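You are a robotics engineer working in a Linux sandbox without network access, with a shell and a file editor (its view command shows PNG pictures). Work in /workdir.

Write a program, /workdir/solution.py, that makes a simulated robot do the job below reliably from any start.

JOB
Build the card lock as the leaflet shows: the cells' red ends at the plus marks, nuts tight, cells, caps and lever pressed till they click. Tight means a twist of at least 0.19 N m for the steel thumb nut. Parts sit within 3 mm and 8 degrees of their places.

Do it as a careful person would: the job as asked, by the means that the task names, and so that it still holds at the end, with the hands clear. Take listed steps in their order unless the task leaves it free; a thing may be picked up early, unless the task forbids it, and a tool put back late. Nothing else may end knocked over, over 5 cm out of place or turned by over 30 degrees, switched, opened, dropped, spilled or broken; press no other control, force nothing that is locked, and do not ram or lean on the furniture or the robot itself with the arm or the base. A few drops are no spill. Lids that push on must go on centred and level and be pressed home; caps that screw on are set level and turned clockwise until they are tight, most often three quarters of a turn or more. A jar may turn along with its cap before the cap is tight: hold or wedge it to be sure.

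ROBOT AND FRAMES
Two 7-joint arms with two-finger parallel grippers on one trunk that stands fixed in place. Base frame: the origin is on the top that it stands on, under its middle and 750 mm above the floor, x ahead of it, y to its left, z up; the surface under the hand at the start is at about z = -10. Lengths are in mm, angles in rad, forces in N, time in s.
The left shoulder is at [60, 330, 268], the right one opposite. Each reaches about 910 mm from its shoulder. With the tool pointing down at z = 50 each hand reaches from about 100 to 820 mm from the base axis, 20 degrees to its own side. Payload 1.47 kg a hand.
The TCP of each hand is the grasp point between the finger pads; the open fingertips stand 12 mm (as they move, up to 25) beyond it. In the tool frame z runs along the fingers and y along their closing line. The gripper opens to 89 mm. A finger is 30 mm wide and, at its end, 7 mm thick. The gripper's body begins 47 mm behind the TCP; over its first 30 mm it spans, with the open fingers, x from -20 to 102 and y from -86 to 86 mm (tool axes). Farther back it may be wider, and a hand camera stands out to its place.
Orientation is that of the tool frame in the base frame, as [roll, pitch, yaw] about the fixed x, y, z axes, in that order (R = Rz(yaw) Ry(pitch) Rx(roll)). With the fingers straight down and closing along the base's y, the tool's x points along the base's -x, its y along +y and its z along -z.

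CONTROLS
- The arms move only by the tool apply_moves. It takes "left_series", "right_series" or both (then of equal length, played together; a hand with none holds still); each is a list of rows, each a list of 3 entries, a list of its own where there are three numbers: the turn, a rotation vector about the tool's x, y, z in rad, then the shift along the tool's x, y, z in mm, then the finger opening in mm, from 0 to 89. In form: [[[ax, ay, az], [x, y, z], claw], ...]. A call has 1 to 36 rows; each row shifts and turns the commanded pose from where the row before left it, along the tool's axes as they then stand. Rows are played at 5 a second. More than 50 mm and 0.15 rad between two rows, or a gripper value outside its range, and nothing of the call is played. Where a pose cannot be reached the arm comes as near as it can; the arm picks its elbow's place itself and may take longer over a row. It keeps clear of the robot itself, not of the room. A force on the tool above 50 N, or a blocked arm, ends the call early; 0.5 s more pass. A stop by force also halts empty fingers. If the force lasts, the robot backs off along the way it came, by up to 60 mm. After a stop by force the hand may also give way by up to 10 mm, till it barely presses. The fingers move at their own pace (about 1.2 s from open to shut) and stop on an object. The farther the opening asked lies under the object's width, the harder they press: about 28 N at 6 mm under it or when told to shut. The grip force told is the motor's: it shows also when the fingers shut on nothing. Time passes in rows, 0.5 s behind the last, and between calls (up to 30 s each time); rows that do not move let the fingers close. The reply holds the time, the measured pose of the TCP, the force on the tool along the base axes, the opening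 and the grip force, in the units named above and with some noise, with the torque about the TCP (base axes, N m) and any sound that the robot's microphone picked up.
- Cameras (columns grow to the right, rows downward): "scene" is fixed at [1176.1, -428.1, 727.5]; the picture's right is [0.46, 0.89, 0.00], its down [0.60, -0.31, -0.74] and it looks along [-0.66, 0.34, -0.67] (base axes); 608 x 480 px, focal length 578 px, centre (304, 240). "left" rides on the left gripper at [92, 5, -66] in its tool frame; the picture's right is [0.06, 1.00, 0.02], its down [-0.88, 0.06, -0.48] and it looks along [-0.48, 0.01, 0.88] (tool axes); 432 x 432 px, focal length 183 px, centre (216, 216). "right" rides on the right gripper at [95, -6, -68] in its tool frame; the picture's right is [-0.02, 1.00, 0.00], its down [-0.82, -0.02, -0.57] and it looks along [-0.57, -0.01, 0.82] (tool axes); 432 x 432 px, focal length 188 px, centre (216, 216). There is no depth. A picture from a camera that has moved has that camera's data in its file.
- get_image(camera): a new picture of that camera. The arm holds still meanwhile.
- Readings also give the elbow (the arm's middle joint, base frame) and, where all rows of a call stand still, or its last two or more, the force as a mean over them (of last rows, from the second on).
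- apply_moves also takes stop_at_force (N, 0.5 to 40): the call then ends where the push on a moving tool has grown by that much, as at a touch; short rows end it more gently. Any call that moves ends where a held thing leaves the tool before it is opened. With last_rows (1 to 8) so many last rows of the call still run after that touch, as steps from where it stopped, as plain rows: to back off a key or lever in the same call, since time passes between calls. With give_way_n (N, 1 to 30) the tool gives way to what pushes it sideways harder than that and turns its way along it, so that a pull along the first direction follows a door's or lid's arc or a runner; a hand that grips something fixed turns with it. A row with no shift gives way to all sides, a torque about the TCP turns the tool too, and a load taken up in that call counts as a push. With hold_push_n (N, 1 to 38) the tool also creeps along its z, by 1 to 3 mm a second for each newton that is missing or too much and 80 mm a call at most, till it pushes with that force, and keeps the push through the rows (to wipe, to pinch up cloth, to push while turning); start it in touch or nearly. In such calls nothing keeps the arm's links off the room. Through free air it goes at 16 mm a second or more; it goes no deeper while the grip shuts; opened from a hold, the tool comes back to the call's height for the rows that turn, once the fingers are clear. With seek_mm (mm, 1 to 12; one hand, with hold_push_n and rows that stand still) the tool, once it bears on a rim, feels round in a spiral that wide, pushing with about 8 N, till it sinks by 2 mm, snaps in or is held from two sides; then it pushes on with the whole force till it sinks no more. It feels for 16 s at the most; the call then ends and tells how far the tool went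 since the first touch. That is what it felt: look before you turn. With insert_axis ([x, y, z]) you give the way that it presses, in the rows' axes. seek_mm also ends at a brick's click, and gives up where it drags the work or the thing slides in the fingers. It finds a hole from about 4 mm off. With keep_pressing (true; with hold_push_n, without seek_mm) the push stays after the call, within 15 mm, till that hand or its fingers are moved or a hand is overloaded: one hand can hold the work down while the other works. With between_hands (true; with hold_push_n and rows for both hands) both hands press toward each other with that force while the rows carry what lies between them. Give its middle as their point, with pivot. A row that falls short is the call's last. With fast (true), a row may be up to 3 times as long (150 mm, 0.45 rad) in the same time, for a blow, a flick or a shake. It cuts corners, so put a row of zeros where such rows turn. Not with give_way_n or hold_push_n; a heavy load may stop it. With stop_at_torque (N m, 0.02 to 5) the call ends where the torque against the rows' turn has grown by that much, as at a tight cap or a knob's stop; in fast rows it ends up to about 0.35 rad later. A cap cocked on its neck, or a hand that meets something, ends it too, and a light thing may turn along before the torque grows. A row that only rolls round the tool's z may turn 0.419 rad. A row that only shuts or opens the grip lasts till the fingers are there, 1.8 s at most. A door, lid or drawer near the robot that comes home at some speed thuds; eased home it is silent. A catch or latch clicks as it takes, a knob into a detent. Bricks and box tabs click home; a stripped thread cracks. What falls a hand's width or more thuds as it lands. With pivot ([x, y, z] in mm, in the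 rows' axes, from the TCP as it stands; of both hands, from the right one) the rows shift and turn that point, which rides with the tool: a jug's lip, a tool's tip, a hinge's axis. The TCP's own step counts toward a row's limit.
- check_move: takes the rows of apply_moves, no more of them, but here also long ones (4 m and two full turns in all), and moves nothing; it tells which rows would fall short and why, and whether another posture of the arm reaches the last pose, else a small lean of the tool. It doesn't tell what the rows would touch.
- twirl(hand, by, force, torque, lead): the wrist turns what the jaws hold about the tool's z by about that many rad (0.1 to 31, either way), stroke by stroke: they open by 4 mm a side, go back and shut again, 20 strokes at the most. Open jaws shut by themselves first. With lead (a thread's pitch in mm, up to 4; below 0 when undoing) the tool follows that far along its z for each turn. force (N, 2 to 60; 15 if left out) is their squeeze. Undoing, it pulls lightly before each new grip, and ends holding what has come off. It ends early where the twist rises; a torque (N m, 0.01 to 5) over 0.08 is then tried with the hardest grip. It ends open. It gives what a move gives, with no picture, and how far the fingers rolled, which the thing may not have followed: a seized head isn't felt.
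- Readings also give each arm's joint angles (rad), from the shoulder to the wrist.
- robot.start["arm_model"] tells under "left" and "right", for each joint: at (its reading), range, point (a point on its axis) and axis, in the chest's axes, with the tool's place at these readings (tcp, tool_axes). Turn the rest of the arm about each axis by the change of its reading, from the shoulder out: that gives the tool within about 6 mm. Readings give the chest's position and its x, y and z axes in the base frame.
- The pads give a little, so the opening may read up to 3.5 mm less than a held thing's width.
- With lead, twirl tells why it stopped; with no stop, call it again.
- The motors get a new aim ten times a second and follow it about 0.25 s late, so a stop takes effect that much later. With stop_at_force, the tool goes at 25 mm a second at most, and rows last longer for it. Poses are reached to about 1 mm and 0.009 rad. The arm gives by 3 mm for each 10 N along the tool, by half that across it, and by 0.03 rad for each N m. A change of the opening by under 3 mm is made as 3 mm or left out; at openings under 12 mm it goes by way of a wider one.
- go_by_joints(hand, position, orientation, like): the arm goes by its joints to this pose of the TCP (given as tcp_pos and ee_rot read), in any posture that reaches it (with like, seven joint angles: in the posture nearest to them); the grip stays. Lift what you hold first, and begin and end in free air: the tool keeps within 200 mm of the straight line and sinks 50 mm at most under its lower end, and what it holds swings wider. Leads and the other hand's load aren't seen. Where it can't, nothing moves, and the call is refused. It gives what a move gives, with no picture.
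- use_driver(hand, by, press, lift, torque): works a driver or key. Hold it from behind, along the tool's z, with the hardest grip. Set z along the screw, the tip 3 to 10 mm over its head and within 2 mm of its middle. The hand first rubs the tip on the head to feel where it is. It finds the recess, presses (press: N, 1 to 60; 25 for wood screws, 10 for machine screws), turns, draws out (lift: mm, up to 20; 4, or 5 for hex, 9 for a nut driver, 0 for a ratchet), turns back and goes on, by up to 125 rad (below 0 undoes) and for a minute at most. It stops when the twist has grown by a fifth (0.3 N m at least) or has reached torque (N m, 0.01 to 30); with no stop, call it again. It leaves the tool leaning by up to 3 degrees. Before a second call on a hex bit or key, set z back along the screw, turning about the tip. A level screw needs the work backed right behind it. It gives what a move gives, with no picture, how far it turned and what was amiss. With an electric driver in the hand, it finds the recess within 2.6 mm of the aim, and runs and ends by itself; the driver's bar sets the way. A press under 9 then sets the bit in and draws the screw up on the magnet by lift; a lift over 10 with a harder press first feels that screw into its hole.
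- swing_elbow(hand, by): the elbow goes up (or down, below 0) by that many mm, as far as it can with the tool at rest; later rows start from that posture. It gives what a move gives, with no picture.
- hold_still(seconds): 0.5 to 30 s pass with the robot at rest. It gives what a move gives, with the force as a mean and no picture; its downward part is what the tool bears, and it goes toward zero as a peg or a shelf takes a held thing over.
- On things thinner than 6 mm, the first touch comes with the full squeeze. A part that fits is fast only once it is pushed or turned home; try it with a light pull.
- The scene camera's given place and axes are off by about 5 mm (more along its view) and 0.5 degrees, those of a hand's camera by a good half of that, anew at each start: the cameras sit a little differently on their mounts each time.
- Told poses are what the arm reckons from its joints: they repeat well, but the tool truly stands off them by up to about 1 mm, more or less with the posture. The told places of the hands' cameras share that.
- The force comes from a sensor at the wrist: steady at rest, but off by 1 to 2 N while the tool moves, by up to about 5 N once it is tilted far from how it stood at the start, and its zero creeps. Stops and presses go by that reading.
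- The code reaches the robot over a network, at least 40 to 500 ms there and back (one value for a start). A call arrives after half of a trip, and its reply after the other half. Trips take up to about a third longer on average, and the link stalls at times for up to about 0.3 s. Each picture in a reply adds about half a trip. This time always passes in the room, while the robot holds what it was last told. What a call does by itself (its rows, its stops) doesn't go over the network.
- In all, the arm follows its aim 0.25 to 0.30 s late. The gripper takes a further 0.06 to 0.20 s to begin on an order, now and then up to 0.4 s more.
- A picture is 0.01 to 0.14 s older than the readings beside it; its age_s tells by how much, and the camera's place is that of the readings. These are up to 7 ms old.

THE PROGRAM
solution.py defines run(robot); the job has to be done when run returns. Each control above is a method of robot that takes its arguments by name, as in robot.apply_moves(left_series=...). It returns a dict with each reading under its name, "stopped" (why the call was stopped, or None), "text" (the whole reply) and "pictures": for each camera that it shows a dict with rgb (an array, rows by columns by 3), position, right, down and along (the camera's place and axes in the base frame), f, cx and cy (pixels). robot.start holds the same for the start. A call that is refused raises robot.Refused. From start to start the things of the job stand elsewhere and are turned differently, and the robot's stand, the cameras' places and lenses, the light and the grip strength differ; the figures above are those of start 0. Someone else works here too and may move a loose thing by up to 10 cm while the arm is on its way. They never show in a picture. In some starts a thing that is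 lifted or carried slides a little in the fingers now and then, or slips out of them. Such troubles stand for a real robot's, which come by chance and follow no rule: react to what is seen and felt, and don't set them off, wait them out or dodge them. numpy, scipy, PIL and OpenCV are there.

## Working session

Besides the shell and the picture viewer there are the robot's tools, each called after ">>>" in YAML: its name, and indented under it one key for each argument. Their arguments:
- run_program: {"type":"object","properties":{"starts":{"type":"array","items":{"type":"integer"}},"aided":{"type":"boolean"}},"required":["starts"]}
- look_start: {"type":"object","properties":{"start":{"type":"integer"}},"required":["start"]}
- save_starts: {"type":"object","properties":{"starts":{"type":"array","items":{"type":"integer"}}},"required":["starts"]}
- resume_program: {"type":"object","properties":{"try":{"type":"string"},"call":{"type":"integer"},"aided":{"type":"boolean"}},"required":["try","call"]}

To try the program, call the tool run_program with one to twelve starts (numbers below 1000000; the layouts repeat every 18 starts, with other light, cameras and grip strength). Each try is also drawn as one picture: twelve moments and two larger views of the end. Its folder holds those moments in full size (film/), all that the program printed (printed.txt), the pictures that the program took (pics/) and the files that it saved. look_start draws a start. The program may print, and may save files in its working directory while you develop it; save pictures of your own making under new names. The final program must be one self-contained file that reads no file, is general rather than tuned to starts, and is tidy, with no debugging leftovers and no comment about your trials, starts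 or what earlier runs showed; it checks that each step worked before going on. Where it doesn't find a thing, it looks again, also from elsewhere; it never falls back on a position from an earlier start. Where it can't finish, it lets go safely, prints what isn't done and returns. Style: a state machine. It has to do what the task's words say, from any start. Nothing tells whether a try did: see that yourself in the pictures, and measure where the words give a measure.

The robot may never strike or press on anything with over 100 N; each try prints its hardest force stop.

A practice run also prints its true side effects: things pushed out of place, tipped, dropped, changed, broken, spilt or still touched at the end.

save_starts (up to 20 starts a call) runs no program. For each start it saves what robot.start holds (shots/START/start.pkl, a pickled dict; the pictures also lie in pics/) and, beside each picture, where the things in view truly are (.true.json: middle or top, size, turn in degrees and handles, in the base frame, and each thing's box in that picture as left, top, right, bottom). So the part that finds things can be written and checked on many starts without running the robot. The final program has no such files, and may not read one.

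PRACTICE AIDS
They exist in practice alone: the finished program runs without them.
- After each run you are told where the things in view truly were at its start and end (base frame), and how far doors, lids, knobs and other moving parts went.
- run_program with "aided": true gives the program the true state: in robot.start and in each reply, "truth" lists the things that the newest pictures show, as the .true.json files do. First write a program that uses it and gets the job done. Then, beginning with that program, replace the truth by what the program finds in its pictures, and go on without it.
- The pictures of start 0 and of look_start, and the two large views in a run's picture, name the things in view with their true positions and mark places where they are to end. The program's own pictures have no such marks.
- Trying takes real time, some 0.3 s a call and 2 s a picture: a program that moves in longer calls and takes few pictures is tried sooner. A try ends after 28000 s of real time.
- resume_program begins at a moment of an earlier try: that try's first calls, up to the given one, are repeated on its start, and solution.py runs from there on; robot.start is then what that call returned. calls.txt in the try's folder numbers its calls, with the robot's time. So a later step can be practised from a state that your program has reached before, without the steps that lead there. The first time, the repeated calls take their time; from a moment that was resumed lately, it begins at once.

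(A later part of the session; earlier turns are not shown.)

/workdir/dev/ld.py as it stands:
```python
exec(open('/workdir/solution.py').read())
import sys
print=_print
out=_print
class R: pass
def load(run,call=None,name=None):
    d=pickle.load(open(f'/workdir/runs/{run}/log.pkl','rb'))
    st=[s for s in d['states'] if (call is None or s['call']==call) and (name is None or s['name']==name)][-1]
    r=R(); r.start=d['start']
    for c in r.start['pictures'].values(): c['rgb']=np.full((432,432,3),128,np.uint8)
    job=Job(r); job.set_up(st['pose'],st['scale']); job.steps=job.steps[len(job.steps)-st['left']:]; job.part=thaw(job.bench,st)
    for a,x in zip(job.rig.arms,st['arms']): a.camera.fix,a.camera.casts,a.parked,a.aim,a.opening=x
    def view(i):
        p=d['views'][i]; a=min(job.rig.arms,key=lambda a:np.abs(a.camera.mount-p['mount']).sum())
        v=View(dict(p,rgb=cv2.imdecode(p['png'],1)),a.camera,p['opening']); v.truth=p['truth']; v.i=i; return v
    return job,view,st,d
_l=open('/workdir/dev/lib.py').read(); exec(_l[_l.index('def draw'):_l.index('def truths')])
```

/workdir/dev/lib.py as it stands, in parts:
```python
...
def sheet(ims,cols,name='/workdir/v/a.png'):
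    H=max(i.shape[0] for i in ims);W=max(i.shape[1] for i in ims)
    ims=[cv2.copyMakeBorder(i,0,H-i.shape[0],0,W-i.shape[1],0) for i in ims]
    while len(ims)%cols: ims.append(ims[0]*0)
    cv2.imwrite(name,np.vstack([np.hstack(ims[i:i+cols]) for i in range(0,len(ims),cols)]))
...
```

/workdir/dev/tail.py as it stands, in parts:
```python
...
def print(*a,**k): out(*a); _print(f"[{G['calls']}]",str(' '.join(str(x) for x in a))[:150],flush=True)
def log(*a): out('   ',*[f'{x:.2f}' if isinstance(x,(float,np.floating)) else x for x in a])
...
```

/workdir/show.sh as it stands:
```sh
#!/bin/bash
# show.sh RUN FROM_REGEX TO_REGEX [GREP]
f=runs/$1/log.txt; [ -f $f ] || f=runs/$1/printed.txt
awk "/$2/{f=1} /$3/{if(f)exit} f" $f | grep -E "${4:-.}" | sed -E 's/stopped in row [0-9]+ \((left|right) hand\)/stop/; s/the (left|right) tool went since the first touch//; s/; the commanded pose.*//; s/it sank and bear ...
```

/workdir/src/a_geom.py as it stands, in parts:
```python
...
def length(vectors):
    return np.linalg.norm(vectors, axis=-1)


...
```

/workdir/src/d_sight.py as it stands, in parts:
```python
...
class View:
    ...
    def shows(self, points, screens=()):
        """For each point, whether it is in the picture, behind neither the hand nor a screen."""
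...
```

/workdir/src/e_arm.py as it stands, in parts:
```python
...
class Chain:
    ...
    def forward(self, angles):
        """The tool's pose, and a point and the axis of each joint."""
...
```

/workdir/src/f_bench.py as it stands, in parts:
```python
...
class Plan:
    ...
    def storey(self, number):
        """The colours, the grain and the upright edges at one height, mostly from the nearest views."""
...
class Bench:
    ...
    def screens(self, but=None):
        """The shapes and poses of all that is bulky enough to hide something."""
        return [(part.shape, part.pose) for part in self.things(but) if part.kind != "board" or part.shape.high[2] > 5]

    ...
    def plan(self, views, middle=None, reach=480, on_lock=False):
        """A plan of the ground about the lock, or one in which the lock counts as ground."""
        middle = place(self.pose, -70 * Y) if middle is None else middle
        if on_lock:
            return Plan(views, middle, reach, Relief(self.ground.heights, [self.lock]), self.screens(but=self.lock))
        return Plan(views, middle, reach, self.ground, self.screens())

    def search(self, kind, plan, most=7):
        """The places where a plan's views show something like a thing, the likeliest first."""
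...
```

```bash
cd /workdir; ./show.sh 015_start6 "choose_grasp" "ZZZ" "land|touch|push|SEAT|MISS|SHORT|SLID|SOUND"; echo; ./show.sh 015_start7 "choose_grasp" "ZZZ" "land|touch|push|SEAT|MISS|SHORT|SLID|Setb|hold|grasp T" | head -80
```

```text
 MISS 94 [0.9 -1.22 1.8] [-0.26 -0.11 -0.06]
 MISS 95 [0.78 -1.77 -1.12] [-0.21 0.21 -0.09]
 MISS 101 [0.13 -1.97 -0.71] [-0.03 0.14 -0.07]
 land [0. 0. 0.] -> [0.66 -0.46 6.46] [-0.22 -0.08 -0.08] low 3.31 [0.7 -0.3 0.3] stop
 touch [0.33 -0.74 5.51] [0.1 -0.3 1.1] stop
 SOUND 119 apply_moves snap
 push 14 [1.43 0.76 -0.09] [0.2 -0.29 0.13] [-1.4 -2.6 12.4] heard: snap
 SEAT cell [-0.06 0.16 -0.15] 0.34 <m0.45 e0.46 p0.83 s0.95> True
 SHORT 141 right hand would fall short: row 25 (row 25: the arm would meet the other arm; short by 22.0 mm and 0.035 rad; no clear posture reaches the last pose from here; it does with the tool turned by [0.192, 0.192, 0.0] rad about the base axes)
 SHORT 142 right hand would fall short: row 24 (row 24: the arm would meet the other arm; short by 21.0 mm and 0.017 rad; no clear posture reaches the last pose from here; it does with the tool turned by [0.192, 0.192, 0.0] rad about the base axes)
 SLID v36 [0.36 0.46] [-0.4 0.4 -0.4] [-0. -0.8 -0.1] [-1.9 0.5 0.8] [0. -1. 1.2] err [-0.5 -0.6 0.6]
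 land [0. 0. 0.] -> [0.18 -1.08 5.66] [-0.16 -0.2 0.07] low 3.13 [-1.4 -3.2 2.] a touch in row 6; it went on from row 7
 touch [-0.21 -0.39 4.31] [-0.5 -0.3 0.6] stop
 SOUND 168 apply_moves snap
 push 14 [1.99 -0.69 -0.89] [-0.04 -0.37 -0.08] [-2.1 2.5 13.2] heard: snap
 SEAT cell [0.1 0.05 0.11] 0.54 <m0.43 e0.44 p0.80 s0.95> True
 land [0. 0. 0.] -> [0.64 -0.47 6.13] [-0.06 0.3 -0.26] low 4.43 [-0.4 -0.8 0.5] stop
 touch [0.12 0.18 5.21] [-0.1 -0.1 1.4] stop
 SOUND 214 apply_moves snap
 push 14 [1.92 -0.32 -0.89] [-0.15 -0.31 -0.03] [-0.4 0.7 12.4] heard: snap
 SEAT cell [0.18 0.07 -0.02] 0.47 <m0.44 e0.47 p0.84 s0.86> True
 land [0. 0. 0.] -> [0.51 -0.34 5.48] [-0.37 -0.07 0.27] low 3.75 [-0.5 -0.7 1.] stop
 touch [0.61 0.07 4.71] [-0.2 -0.3 0.6] stop
 SOUND 258 apply_moves snap
 push 14 [2.71 -0.83 -0.89] [-0.02 -0.2 -0.2] [-2.1 3.7 14.3] heard: snap
 SEAT cell [0.16 0.09 0.04] 1.05 <m0.44 e0.47 p0.85 s0.86> True

 grasp True right 1.06 tilt 0.01/0.00 [0. 0. -3.] 18.00 10.00
 SLID v27 [0.35 0.45] [-0.4 -0.2 -0.4] [-0. -0.4 0.1] [-6.1 -0.5 4.6] [-1.3 -4.2 0.2] err [-5.4 -0.4 5.7]
 hold v28 [0.36 0.41] [0.2 -0.2 0.] [0.1 -1.3 -0.7] [-1.1 0.2 1.4] [-0.1 -2.3 -1.8] err [-5.6 -1. 5.5]
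 SLID v29 [0.25 0.42] [0. -0.1 0.] [0.1 0.3 -1.1] [2.7 0.4 -2.1] [-0.2 0.7 1.5] err [-3.1 -0.8 3.7]
 land [0. 0. 0.] -> [0.32 1.08 3.54] [0.08 -0.2 0.18] low -0.67 [-0.2 -0.6 2.] a touch in row 8; it went on from row 9
 MISS 106 [0.66 -0.27 -2.7] [-0.17 0.1 -0.14]
 touch [0.12 -0.13 7.22] [0.2 -0.3 0.3] stop
 push 14 [1.22 -0.03 6.52] [0.69 -0.32 -0.11] [-1.7 -2.4 12.7] 
 push 22 [0.92 -0.33 6.22] [1.61 -0.41 0.11] [-2.6 -4.3 22.] 
 push 30 [1.42 -1.13 5.62] [3.62 -0.66 0.55] [-2.5 -4.1 29.9] 
 push 38 [1.52 -2.73 4.42] [7.39 0.07 0.85] [-2.3 -7.3 38.2] 
 SEAT cell [0.01 -0.13 3.36] 8.04 <m0.43 e0.44 p0.82 s0.89> False
 touch [0.14 0.62 4.82] [-0.1 -0.4 0.4] stop
 push 14 [0.84 1.92 -0.68] [0.23 -0.21 -0.1] [-2.7 -1.3 12.7] heard: snap
 SEAT cell [0.12 0.29 -0.04] 1.37 <m0.41 e0.41 p0.83 s1.01> True
 grasp True right 1.06 tilt 0.01/0.00 [-0. 0. -3.5] 18.00 4.00
 hold v38 [0.4 0.44] [-0.2 0.1 -0.] [0. 0.7 1.] [-1.5 -0.4 1.1] [0.3 0.1 1.7] err [-0.8 0.4 0.2]
 hold v39 [0.41 0.48] [0.1 -0.3 -0.] [-0. 0.5 -0.8] [1.2 -0.5 -1.1] [-0.6 1.3 -0.8] err [-0.4 0.2 0.1]
 hold v40 [0.4 0.44] [-0. -0.2 -0.] [-0. -0.2 -0.8] [0.3 -0.4 -0.4] [-0.6 0.1 -1.1] err [0.1 -0.4 0.2]
 land [0. 0. 0.] -> [0.37 0.4 8.93] [-0.01 -0.22 0.25] low 4.07 [-0.3 -0.1 0.3] stop
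 land [-0.23 -0.38 -0.11] -> [0.37 0.2 9.03] [-0.01 -0.22 -0.21] low 4.07 [-0.1 0. 0.] stop
 land [-0.35 -0.42 -0.01] -> [-0.02 -0.48 6.03] [0.05 0. -0.03] low 4.07 [-0.3 -0.1 0.] stop
 touch [-0.18 0.19 4.92] [-0.1 0.2 -0.2] stop
 push 14 [1.52 0.89 -0.48] [0.12 -0.49 0.02] [-1.3 -3.4 13.9] heard: snap
 MISS 194 [-0.7 -0.12 -5.21] [-0.09 0.03 0.09]
 SEAT cell [-0.04 -0.08 0.24] 0.98 <m0.42 e0.44 p0.79 s0.86> True
 SHORT 200 left hand would fall short: row 11, 12 (row 11: the arm would meet the other arm; short by 15.0 mm and 0.017 rad; no clear posture reaches the last pose from here; it does with the tool turned by [-0.14, -0.227, 0.0] rad about the base axe
 SHORT 201 left hand would fall short: row 13 (row 13: the arm would meet the other arm; short by 36.0 mm and 0.052 rad; no clear posture reaches the last pose from here; it does with the tool turned by [0.052, -0.244, 0.052] rad about the base axes)
 SHORT 202 left hand would fall short: row 13 (row 13: the arm would meet the other arm; short by 27.0 mm and 0.052 rad; no clear posture reaches the last pose from here; it does with the tool turned by [0.0, 0.524, 0.0] rad about the base axes)
 SHORT 206 left hand would fall short: row 8, 9, 10, 11, 12 (row 8: the arm would meet the other arm; short by 24.0 mm and 0.035 rad; no clear posture reaches the last pose from here; it does with the tool turned by [0.192, -0.175, -0.052] rad about 
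 SHORT 207 left hand would fall short: row 8, 9, 10, 11, 12, 13 (row 8: the arm would meet the other arm; short by 18.0 mm and 0.035 rad; no clear posture reaches the last pose from here; it does with the tool turned by [0.192, -0.192, 0.0] rad about
 SHORT 208 left hand would fall short: row 10, 11, 12 (row 10: the arm would meet the other arm; short by 23.0 mm and 0.07 rad; no clear posture reaches the last pose from here; it does with the tool turned by [0.07, -0.244, 0.0] rad about the base a
 SHORT 212 left hand would fall short: row 9, 10, 11, 12 (row 9: the arm would meet the other arm; short by 25.0 mm and 0.017 rad; no clear posture reaches the last pose from here; it does with the tool turned by [0.262, -0.454, 0.0] rad about the ba
 SHORT 213 left hand would fall short: row 8, 9, 10, 11 (row 8: the arm would meet the other arm; short by 40.0 mm and 0.035 rad; no clear posture reaches the last pose from here; it does with the tool turned by [-0.489, 0.14, 0.105] rad about the ba
 SHORT 214 left hand would fall short: row 9, 10, 11, 12, 13 (row 9: the arm would meet the other arm; short by 30.0 mm and 0.017 rad; no clear posture reaches the last pose from here)
 grasp True left 1.04 tilt 0.01/0.00 [-0. 0. -3.5] 18.00 10.00
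 SHORT 218 left hand would fall short: row 9, 10, 11, 12 (row 9: the arm would meet the other arm; short by 18.0 mm and 0.035 rad; no clear posture reaches the last pose from here; it does with the tool turned by [0.0, 0.524, 0.0] rad about the base 
 grasp True left 1.04 tilt 0.01/0.00 [0. 0. -3.5] 18.00 10.00
 SHORT 219 left hand would fall short: row 14, 15, 16, 17, 18, 19 (row 14: the arm would meet the other arm; short by 9.0 mm and 0.052 rad; no clear posture reaches the last pose from here; it does with the tool turned by [-0.367, 0.367, 0.0] rad abo
 grasp True right 1.09 tilt 0.01/0.00 [0. 0. -3.5] 18.00 10.00
 hold v47 [0.35 0.4] [-0.1 0.2 -0.] [-0. 0.9 -0.3] [-4.7 0.1 4.2] [0.1 -4.6 0.1] err [1.3 -0.8 0.8]
 hold v48 [0.38 0.39] [-0.1 0.3 -0.1] [0. -1. 0.9] [-2.9 0.5 2.6] [0.3 -3.7 0.8] err [0.7 -0.3 -0.2]
 hold v49 [0.37 0.39] [-0. 0.1 0.1] [-0. 0.2 -0.1] [-3. 0.3 3.] [0.5 -3.2 -1.1] err [0.2 0.6 0.2]
 land [0. 0. 0.] -> [0.32 0.27 5.65] [0.48 0.08 -0.08] low 3.57 [0.2 0.4 -1.3] stop
 touch [0.51 0.19 4.41] [-0.5 0.4 -0.5] stop
 push 14 [1.71 0.39 -0.39] [0.07 -0.61 0.2] [-0.8 -1.5 13.8] heard: snap
 SEAT cell [0.07 0.07 -0.3] 0.76 <m0.41 e0.41 p0.85 s0.97> True
 MISS 255 [-2.22 0.2 -0.5] [0.09 -0.11 0.23]
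 grasp True left 1.12 tilt 0.00/0.00 [-0. 0. -3.5] 18.00 4.00
 hold v56 [0.48 0.48] [0.1 -0.1 0.2] [0. 0.4 -0.3] [-1. 0.2 1.2] [-0.6 -0.2 -0.9] err [-0.6 -0.1 0.3]
 SLID v57 [0.32 0.43] [0.1 -0.2 0.] [0. 0. -0.1] [1.7 -0.6 -3.6] [0. -6.2 -0.] err [0.2 -0.3 -2.6]
 hold v58 [0.4 0.39] [0. 0.1 -0.] [-0. -0.2 0.5] [0.4 -0.1 -0.9] [-0.9 -2. 0.7] err [0.5 -0.2 -2.8]
 land [0. 0. 0.] -> [0.28 -0.96 9.43] [0.35 0.06 -0.08] low 8.51 [0.1 -1. 0.6] 
 land [-0.12 0.01 0.09] -> [-0.22 -0.9 9.17] [-0.39 -0.24 -0.1] low 8.51 [1. -1.8 0.3] 
 land [0.08 0.25 -0.11] -> [0.34 -0.76 9.27] [-0.28 -0.13 -0.12] low 8.51 [0.6 -0.2 0.1] stop
 land [0.09 0.4 -0.13] -> [-0.11 -0.18 9.53] [0.29 0.06 0.04] low 8.51 [0.6 0.5 -0.5] 
 land [0.42 0.43 -0.1] -> [0.79 -0.2 9.93] [0.23 0.06 0.04] low 8.51 [0.6 0.2 -0.5] 
 land [-0.23 0.52 -0.05] -> [-0.25 -0.56 9.96] [-0.28 0.17 -0.09] low 8.51 [1.1 -2.2 -0.8] 
 land [-0.11 0.7 -0.03] -> [-0.15 -0.66 9.56] [-0.28 0.17 -0.09] low 8.51 [0.6 -1.2 0.2] 
 land [-0.11 0.7 -0.03] -> [0.08 -0.23 9.46] [-0.17 0.05 -0.08] low 8.51 [1. -1.4 0.3] 
 land [-0.11 0.7 -0.03] -> [0.03 -0.29 9.55] [-0.05 -0.13 -0.17] low 8.51 [0.8 -0.6 -0.7] stop
 land [-0.74 0.49 -0.12] -> [-0.57 0.24 10.04] [0.06 -0.12 -0.17] low 8.51 [0.5 0.5 -0.6] 
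 land [0.52 0.72 0.25] -> [0.17 0.51 10.15] [-0.05 -0.13 0.34] low 8.51 [0.6 0.4 -0.6] 
 land [-1.3 -0.39 -0.08] -> [-1.26 -0.55 9.84] [0.06 -0.12 -0.06] low 8.51 [1. 0.8 -0.1] stop
 land [0.79 0.87 0.17] -> [0.67 0.71 10.25] [-0.05 -0.13 0.34] low 8.51 [0.4 0. -0.4] 
 land [-0.89 0.99 0.1] -> [-0.83 -0.09 9.75] [-0.05 -0.13 0.34] low 8.51 [1.4 -2.1 -1.4] 
 land [-0.64 1.21 0.14] -> [-1.03 0.93 9.85] [0.01 -0.12 0.34] low 8.51 [0.4 0.3 -0.5] 
 land [-0.2 1.56 -0.08] -> [-0.27 0.11 9.95] [-0.05 -0.13 -0.17] low 8.51 [0.5 -1.3 0.3] 
 land [-0.2 1.56 -0.08] -> [-0.16 0.47 9.66] [-0.17 -0.13 -0.17] low 8.51 [0.4 -2.2 0.2] 
 land [-0.2 1.56 -0.08] -> [-0.57 0.81 9.55] [-0.05 -0.13 -0.17] low 8.51 [0.8 -0.7 -0.6] stop
 land [1.47 -0.65 0.03] -> [1.47 -0.64 10.44] [0.11 0.4 -0.11] low 8.51 [0.4 0.3 -0.5] 
 land [-0.08 1.81 -0.06] -> [-0.03 1.16 9.74] [0.11 0.4 -0.11] low 8.51 [0.6 -0.1 -0.5] 
 land [1.43 0.82 -0.07] -> [1.43 0.65 8.94] [0.06 -0.07 -0.01] low 8.51 [-0.4 2.2 -0.2] stop
 MISS 322 [0.61 -0.23 -2.15] [-0.01 0.05 0.05]
 land [-1.83 0.3 -0.02] -> [-1.4 -0.19 10.45] [-0.05 -0. -0.07] low 8.51 [0.6 0.4 -0.6] 
Setback: the cell does not go into its seat.
 MISS 326 [-0.28 -1.25 -1.56] [0.09 0.2 -0.26]
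 hold v59 [0.44 0.5] [-0. 0.1 0.] [-0. 0.1 0.2] [-2. 0.1 4.] [1.2 6.8 0.2] err [0.5 -0.1 -2.6]
 SHORT 353 right hand would fall short: row 14, 15, 16 (row 14: the arm would meet the other arm; short by 39.0 mm and 0.035 rad; no clear posture reaches the last pose from here; it does with the tool turned by [0.209, -0.122, 0.07] rad about the ba
 SHORT 354 right hand would fall short: row 14, 15, 16 (row 14: the arm would meet the other arm; short by 18.0 mm and 0.0 rad; no clear posture reaches the last pose from here; it does with the tool turned by [0.227, -0.14, 0.0] rad about the base a
```

```bash
cd /workdir && cat > dev/stats.py <<'EOF'
import pickle,sys,numpy as np
np.set_printoptions(precision=2,suppress=True,linewidth=200)
for r in sys.argv[1:]:
    d=pickle.load(open(f'runs/{r}/log.pkl','rb')); m=np.array(d['miss']); m[:,3:]*=57.3
    print(r,len(m),'miss mean',m.mean(0),'sd',m.std(0))
    D=np.array([r-q for c,r,q in d['drift'] if q is not None]); print(' drift max',np.abs(D).max(0),'sd',D.std(0),'none',sum(q is None for c,r,q in d['drift']))
EOF
python dev/stats.py 015_start6 015_start7; python - <<'EOF'
import pickle,numpy as np
np.set_printoptions(precision=1,suppress=True,linewidth=200)
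d=pickle.load(open('/workdir/runs/015_start6/log.pkl','rb')); m=np.array(d['miss'])
print(m[20:70,:3].T)
EOF
sed -n 186,196p runs/015_start7/calls.txt | cut -c1-200; ./show.sh 015_start7 "Setback: the cell does" "ZZZ" "^\[|close|Setb|SEAT" | head -30
```

```text
015_start6 97 miss mean [ 0.07 -0.07 -0.1   0.01 -0.01  0.01] sd [0.4  0.54 0.64 0.14 0.15 0.16]
 drift max [0.84 0.38 0.92 0.04 0.77 0.19 0.72] sd [0.36 0.06 0.37 0.01 0.19 0.03 0.16] none 0
015_start7 183 miss mean [ 0.   -0.08 -0.3  -0.    0.01 -0.01] sd [0.44 0.42 0.86 0.15 0.15 0.14]
 drift max [2.73 1.9  2.66 0.11 1.3  0.56 0.9 ] sd [1.07 0.57 1.06 0.03 0.51 0.14 0.39] none 0
[[-0.2  0.5  0.4  0.   0.1 -0.7 -0.4 -0.5  0.3  0.1  0.  -0.1 -0.1  0.9  0.8  0.1  0.4  0.4  0.8  0.4  0.1  0.1  0.1 -0.2 -0.7 -0.1  0.8  0.3  0.8 -1.  -0.1  0.7  0.2 -0.8 -0.6 -0.7  0.6 -0.1 -0.
  -0.2  0.3 -0.3  0.2 -0.4  0.1  0.5  0.4  0.2 -0.2  0.2]
 [-0.3  0.8  0.5 -0.1  0.4 -1.2  0.5  0.1  0.1 -0.   0.   0.3 -0.2 -1.2 -1.8 -2.  -1.2 -0.1 -0.4  0.5 -0.4 -0.5  0.1  0.2  0.7 -0.4 -0.3  0.3  0.2  0.2 -0.2 -0.5  0.4  0.4 -0.   0.2  0.3  0.7 -0.6
   0.5  0.6 -0.3  0.1 -0.5  0.5 -0.5  0.6  0.6 -0.3 -0. ]
 [ 0.5  0.6  0.4 -0.2 -0.1 -0.7 -0.5 -0.3 -0.3 -0.6 -0.5 -0.1  0.2  1.8 -1.1 -0.7 -0.8  0.1 -0.1 -0.1 -1.8 -1.2 -0.4 -0.2  0.5 -0.1  0.3 -0.2  0.7  0.5  0.5  0.1  1.  -0.8 -1.   0.3  0.1 -0.  -1.6
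  -1.  -1.  -0.5 -0.3  0.3  0.5  0.4 -0.3 -0.4 -0.2 -0.2]]
186 296.5 s apply_moves
187 297.8 s apply_moves
188 300.8 s apply_moves
189 303.4 s apply_moves
190 304.9 s apply_moves
191 305.1 s check_move
192 306.3 s apply_moves
193 309.0 s apply_moves
194 310.5 s apply_moves
195 313.4 s apply_moves
196 313.5 s get_image
Setback: the cell does not go into its seat.
[323 t486 cpu77 v59] recover cell
[331 t502 cpu77 v60] survey cell
[384 t542 cpu79 v72] take_stock cell
[384 t542 cpu113 v72] locate cell
 close 130 cell [470.5 162.6 8.9] z [-0.04 0.11 0.99] <m-0.03 e0.18 p0.00 s1.03> err [2.5 -91.4 -3.1] tilt 15 yaw 79.0
 close 130 cell [412.7 158. 10.8] z [-0.18 0.04 0.98] <m-0.04 e0.17 p0.00 s0.62> err [-55.3 -96. -1.2] tilt 15 yaw 79.0
Setback: the cell is not where it was seen.
[395 t582 cpu115 v75] recover cell
[396 t585 cpu115 v75] survey cell
[435 t625 cpu117 v87] take_stock cell
[435 t625 cpu147 v87] locate cell
 close 20 cell [468.3 253.4 12.1] z [-0.05 0. 1.] <m0.52 e0.52 p0.70 s0.97> err [0.3 -0.6 0.1] tilt 15 yaw 79.0
 close 20 cell [465.7 240.4 11.9] z [0.05 -0.02 1.] <m0.28 e0.35 p0.47 s0.97> err [-2.3 -13.6 -0.1] tilt 15 yaw 79.0
[448 t674 cpu148 v90] choose_grasp cell
[451 t678 cpu148 v90] pick cell
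[457 t686 cpu148 v92] carry cell
[462 t695 cpu149 v93] insert cell
[472 t711 cpu149 v94] fasten cell
[472 t711 cpu149 v94] press cell
[478 t720 cpu149 v94] inspect cell
 SEAT cell [-0.04 0.17 0.15] 0.88 <m0.40 e0.43 p0.76 s0.85> True
[487 t729 cpu150 v96] locate circuit
```

View /workdir/runs/015_start6/film.png

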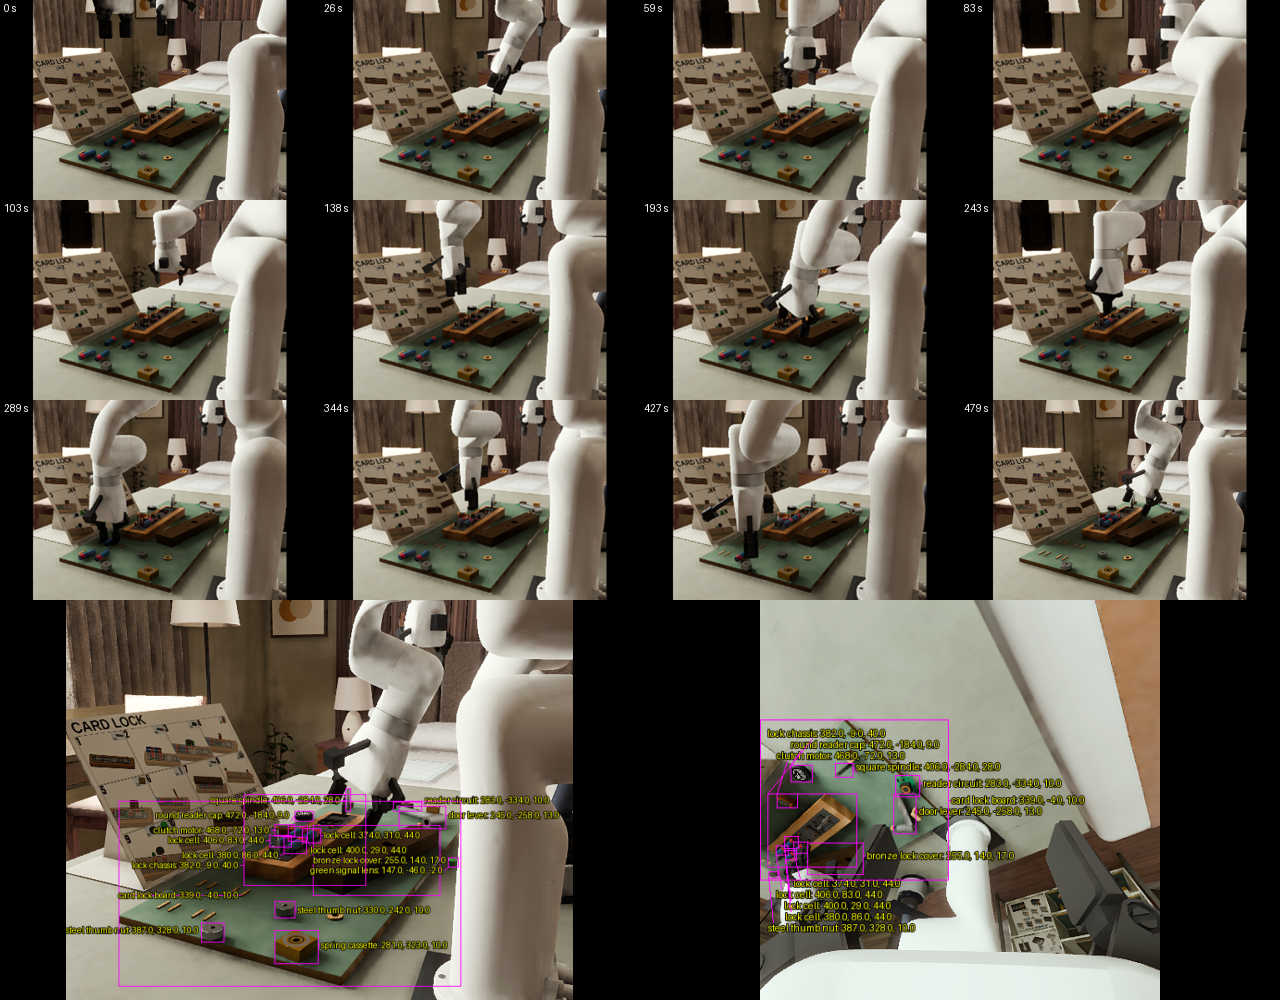

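```bash
cd /workdir && ./show.sh 015_start7 "384 t542 cpu79" "395 t582" | cut -c1-150; cat > /tmp/t.py <<'EOF'
exec(open('/workdir/dev/ld.py').read())
for run in ('015_start6','015_start7'):
    job,view,st,d=load(run)
    o=[]
    for c,r,q in d['drift']:
        a=job.rig.arms[0].chain
        e=a.forward(r)[1][3]-a.forward(q)[1][3]
        o.append(f'{c}:{length(e):.0f}/{e[2]:.0f}/{r[2]:.1f}')
    print(' '.join(o))
EOF
python /tmp/t.py
```

```text
[384 t542 cpu79 v72] take_stock cell
 found cover [188.9 -21.4 13.8] z [-0.01 0.01 1.] <m0.37 e0.46 p0.86 s0.57> err [-3.1 -0.4 -1.2] tilt 13 yaw 92.0
 found circuit [343.4 -306.3 13.3] z [-0. -0. 1.] <m0.50 e0.50 p0.89 s0.94> err [0.4 -0.3 0.3] tilt 0 yaw 135.0
 found cassette [522.7 -184.7 13.2] z [-0.02 0. 1.] <m0.51 e0.52 p0.73 s0.95> err [-0.3 -0.7 0.2] tilt 0 yaw 166.0
 found cap [272.1 245.2 12.3] z [-0. -0. 1.] <m0.58 e0.67 p0.80 s0.69> err [0.1 0.2 0.3] tilt 0 yaw -92.0
 found motor [341.2 -176.9 15.7] z [-0.01 0. 1.] <m0.49 e0.48 p0.78 s1.02> err [0.2 0.1 -0.3] tilt 0 yaw -7.0
 found lens [327. 146.6 13.] z [0.01 0.02 1.] <m0.50 e0.49 p0.94 s0.99> err [-0. -0.4 1.] tilt 0 yaw 38.0
 found lever [213.4 -242.5 14.2] z [0.25 0.97 -0.] <m0.50 e0.53 p0.89 s0.84> err [0.4 -0.5 0.2] tilt 90 yaw 166.0
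 found nut [391.4 145.4 12.3] z [-0.01 0. 1.] <m0.49 e0.48 p0.89 s1.02> err [-0.6 -0.6 -0.7] tilt 0 yaw 122.0
 found nut [351.3 183.7 12.6] z [0. 0.01 1.] <m0.41 e0.41 p0.88 s0.98> err [-0.7 0.7 -0.4] tilt 0 yaw 138.0
[384 t542 cpu113 v72] locate cell
 close 130 cell [470.5 162.6 8.9] z [-0.04 0.11 0.99] <m-0.03 e0.18 p0.00 s1.03> err [2.5 -91.4 -3.1] tilt 15 yaw 79.0
 close 130 cell [412.7 158. 10.8] z [-0.18 0.04 0.98] <m-0.04 e0.17 p0.00 s0.62> err [-55.3 -96. -1.2] tilt 15 yaw 79.0
Setback: the cell is not where it was seen.
2:67/-6/-0.3 5:6/-0/0.2 8:8/-0/0.3 11:24/-1/0.3 14:5/-0/0.4 17:58/-8/0.6 22:15/-0/-0.1 23:1/-0/-0.1 26:12/-0/-0.2 29:3/-0/-0.2 32:37/-3/-0.4 35:29/-2/-0.4 38:4/-0/-0.3 42:50/-4/-0.5 48:124/-26/0.7 51:87/-13/0.6 54:17/-0/0.5 58:72/-7/-0.3 59:80/-11/0.7 62:98/-14/0.4 65:254/-106/0.9 69:1/0/0.0 72:3/-0/-0.1 76:96/-22/-0.8 81:3/-0/-0.4 84:9/-0/-0.2 89:5/0/0.1 94:128/-21/-0.5 95:40/-4/0.3 105:30/-2/0.4 116:34/-3/0.4 124:39/-3/0.5 128:45/-3/0.5 132:16/-0/-0.1 133:1/-0/0.0 136:27/-1/0.4 139:2/-0/0.3 144:10/-0/0.3 154:2/-0/0.4 165:7/-0/0.4 174:37/-3/0.7 178:11/-0/0.3 182:0/-0/0.0 185:1/-0/-0.0 188:2/-0/-0.1 191:3/-0/-0.1 202:6/-0/0.2 211:6/-0/0.2 217:2/-0/0.2 221:8/-0/0.3 226:1/-0/-0.1 229:8/-0/-0.3 232:16/-0/-0.4 235:3/-0/-0.3 246:3/-0/-0.1 255:3/-0/-0.1 261:3/-0/-0.1 265:4/0/-0.1
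2:100/-13/-0.4 5:16/-1/-0.2 8:6/-0/-0.1 11:12/-0/0.1 14:18/-0/0.3 17:45/-7/0.4 22:32/-1/-0.2 23:9/-0/-0.5 26:43/-4/-0.6 29:16/-1/-0.7 32:97/-23/-0.8 35:109/-28/-0.9 38:64/-8/-1.1 41:78/-10/-0.9 44:145/-32/-0.6 47:135/-29/-1.0 50:67/-8/-1.2 54:313/-125/-0.8 55:41/-3/0.5 58:109/-19/0.5 61:214/-69/0.7 64:207/-74/1.4 67:169/-53/1.6 70:158/-56/1.9 75:32/-2/2.5 78:70/-9/2.2 83:81/-11/2.3 88:224/-64/2.4 89:27/-2/-0.2 99:16/-0/0.2 110:18/-1/0.2 120:22/-1/0.4 124:36/-3/0.3 127:18/-1/0.2 135:19/-1/0.3 139:29/-2/0.3 143:50/-3/-0.2 144:23/-1/2.3 149:41/-3/2.5 154:40/-3/2.4 159:225/-64/2.4 161:40/-5/0.3 171:23/-1/0.3 186:24/-1/0.3 194:43/-5/0.4 198:9/-0/0.1 204:47/-19/0.7 210:17/-17/0.4 216:34/-6/0.4 221:5/-0/0.1 232:44/-4/0.7 241:43/-3/0.7 247:31/-2/0.8 251:75/-12/0.6 255:22/-1/0.1 256:31/-2/2.5 259:15/-0/2.4 262:10/-0/2.2 265:38/-2/2.2 276:44/-4/2.6 327:80/-10/2.1 335:71/-9/2.0 339:85/-12/2.1 342:109/-20/2.4 345:8/-0/2.3 348:56/-6/2.3 351:87/-16/2.4 365:268/-91/2.4 366:42/-3/0.8 369:121/-24/0.7 372:225/-86/0.9 375:270/-127/1.2 378:240/-96/1.4 383:157/-44/1.6 386:132/-36/2.1 389:225/-93/1.8 394:176/-61/1.9 398:169/-58/1.9 401:178/-54/1.4 404:254/-107/1.1 407:154/-43/0.8 410:9/-0/1.3 413:106/-27/0.8 417:278/-99/2.4 418:106/-19/1.9 421:156/-42/2.5 424:74/-9/2.7 428:289/-141/1.8 431:277/-143/1.6 434:207/-108/1.4 438:242/-109/1.4 444:83/-13/0.7 447:35/-2/0.6 450:24/-1/0.7 461:121/-29/1.1 474:119/-27/1.1 482:120/-27/1.1 486:77/-10/1.1
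```

```bash
cd /workdir && cat > /tmp/t.py <<'EOF'
exec(open('/workdir/dev/ld.py').read())
job,view,st,d=load('015_start7',384,'take_stock')
V=[view(i) for i in range(60,72)]; b=job.bench
P=b.plan(V)
for p in b.search('cell',P)[:3]: print(p.middle,p.rating)
for p in b.search('spindle',P)[:3]: print(p.middle,p.rating)
im=P.storey(2)[...,:3][::-1,:,::-1].clip(0,255).astype(np.uint8)
near=sorted(V,key=lambda v:length(v.eye-(469,255,12)))[:2]
sheet([im]+[np.vstack([cv2.resize(v.image[...,::-1].astype(np.uint8),(320,320)) for v in near])],2)
print([v.eye.round() for v in near],[v.shows(np.array([[469,255,18.]]),b.screens()) for v in near])
EOF
python /tmp/t.py
```

```text
[464.6  236.48  12.34] <m0.10 e0.19 p0.45 s0.84>
[448.66 240.05  11.23] <m0.04 e0.17 p0.25 s0.99>
[ 339.25 -183.35   12.31] <m0.03 e0.24 p0.00 s1.00>
[ 265.7  -253.37    9.21] <m0.27 e0.28 p0.66 s0.96>
[ 375.38 -170.43    6.35] <m0.21 e0.23 p0.83 s0.76>
[272.47 229.84  31.28] <m0.18 e0.18 p0.84 s0.97>
[array([448., 182., 174.]), array([330., 180., 174.])] [array([False]), array([False])]
```

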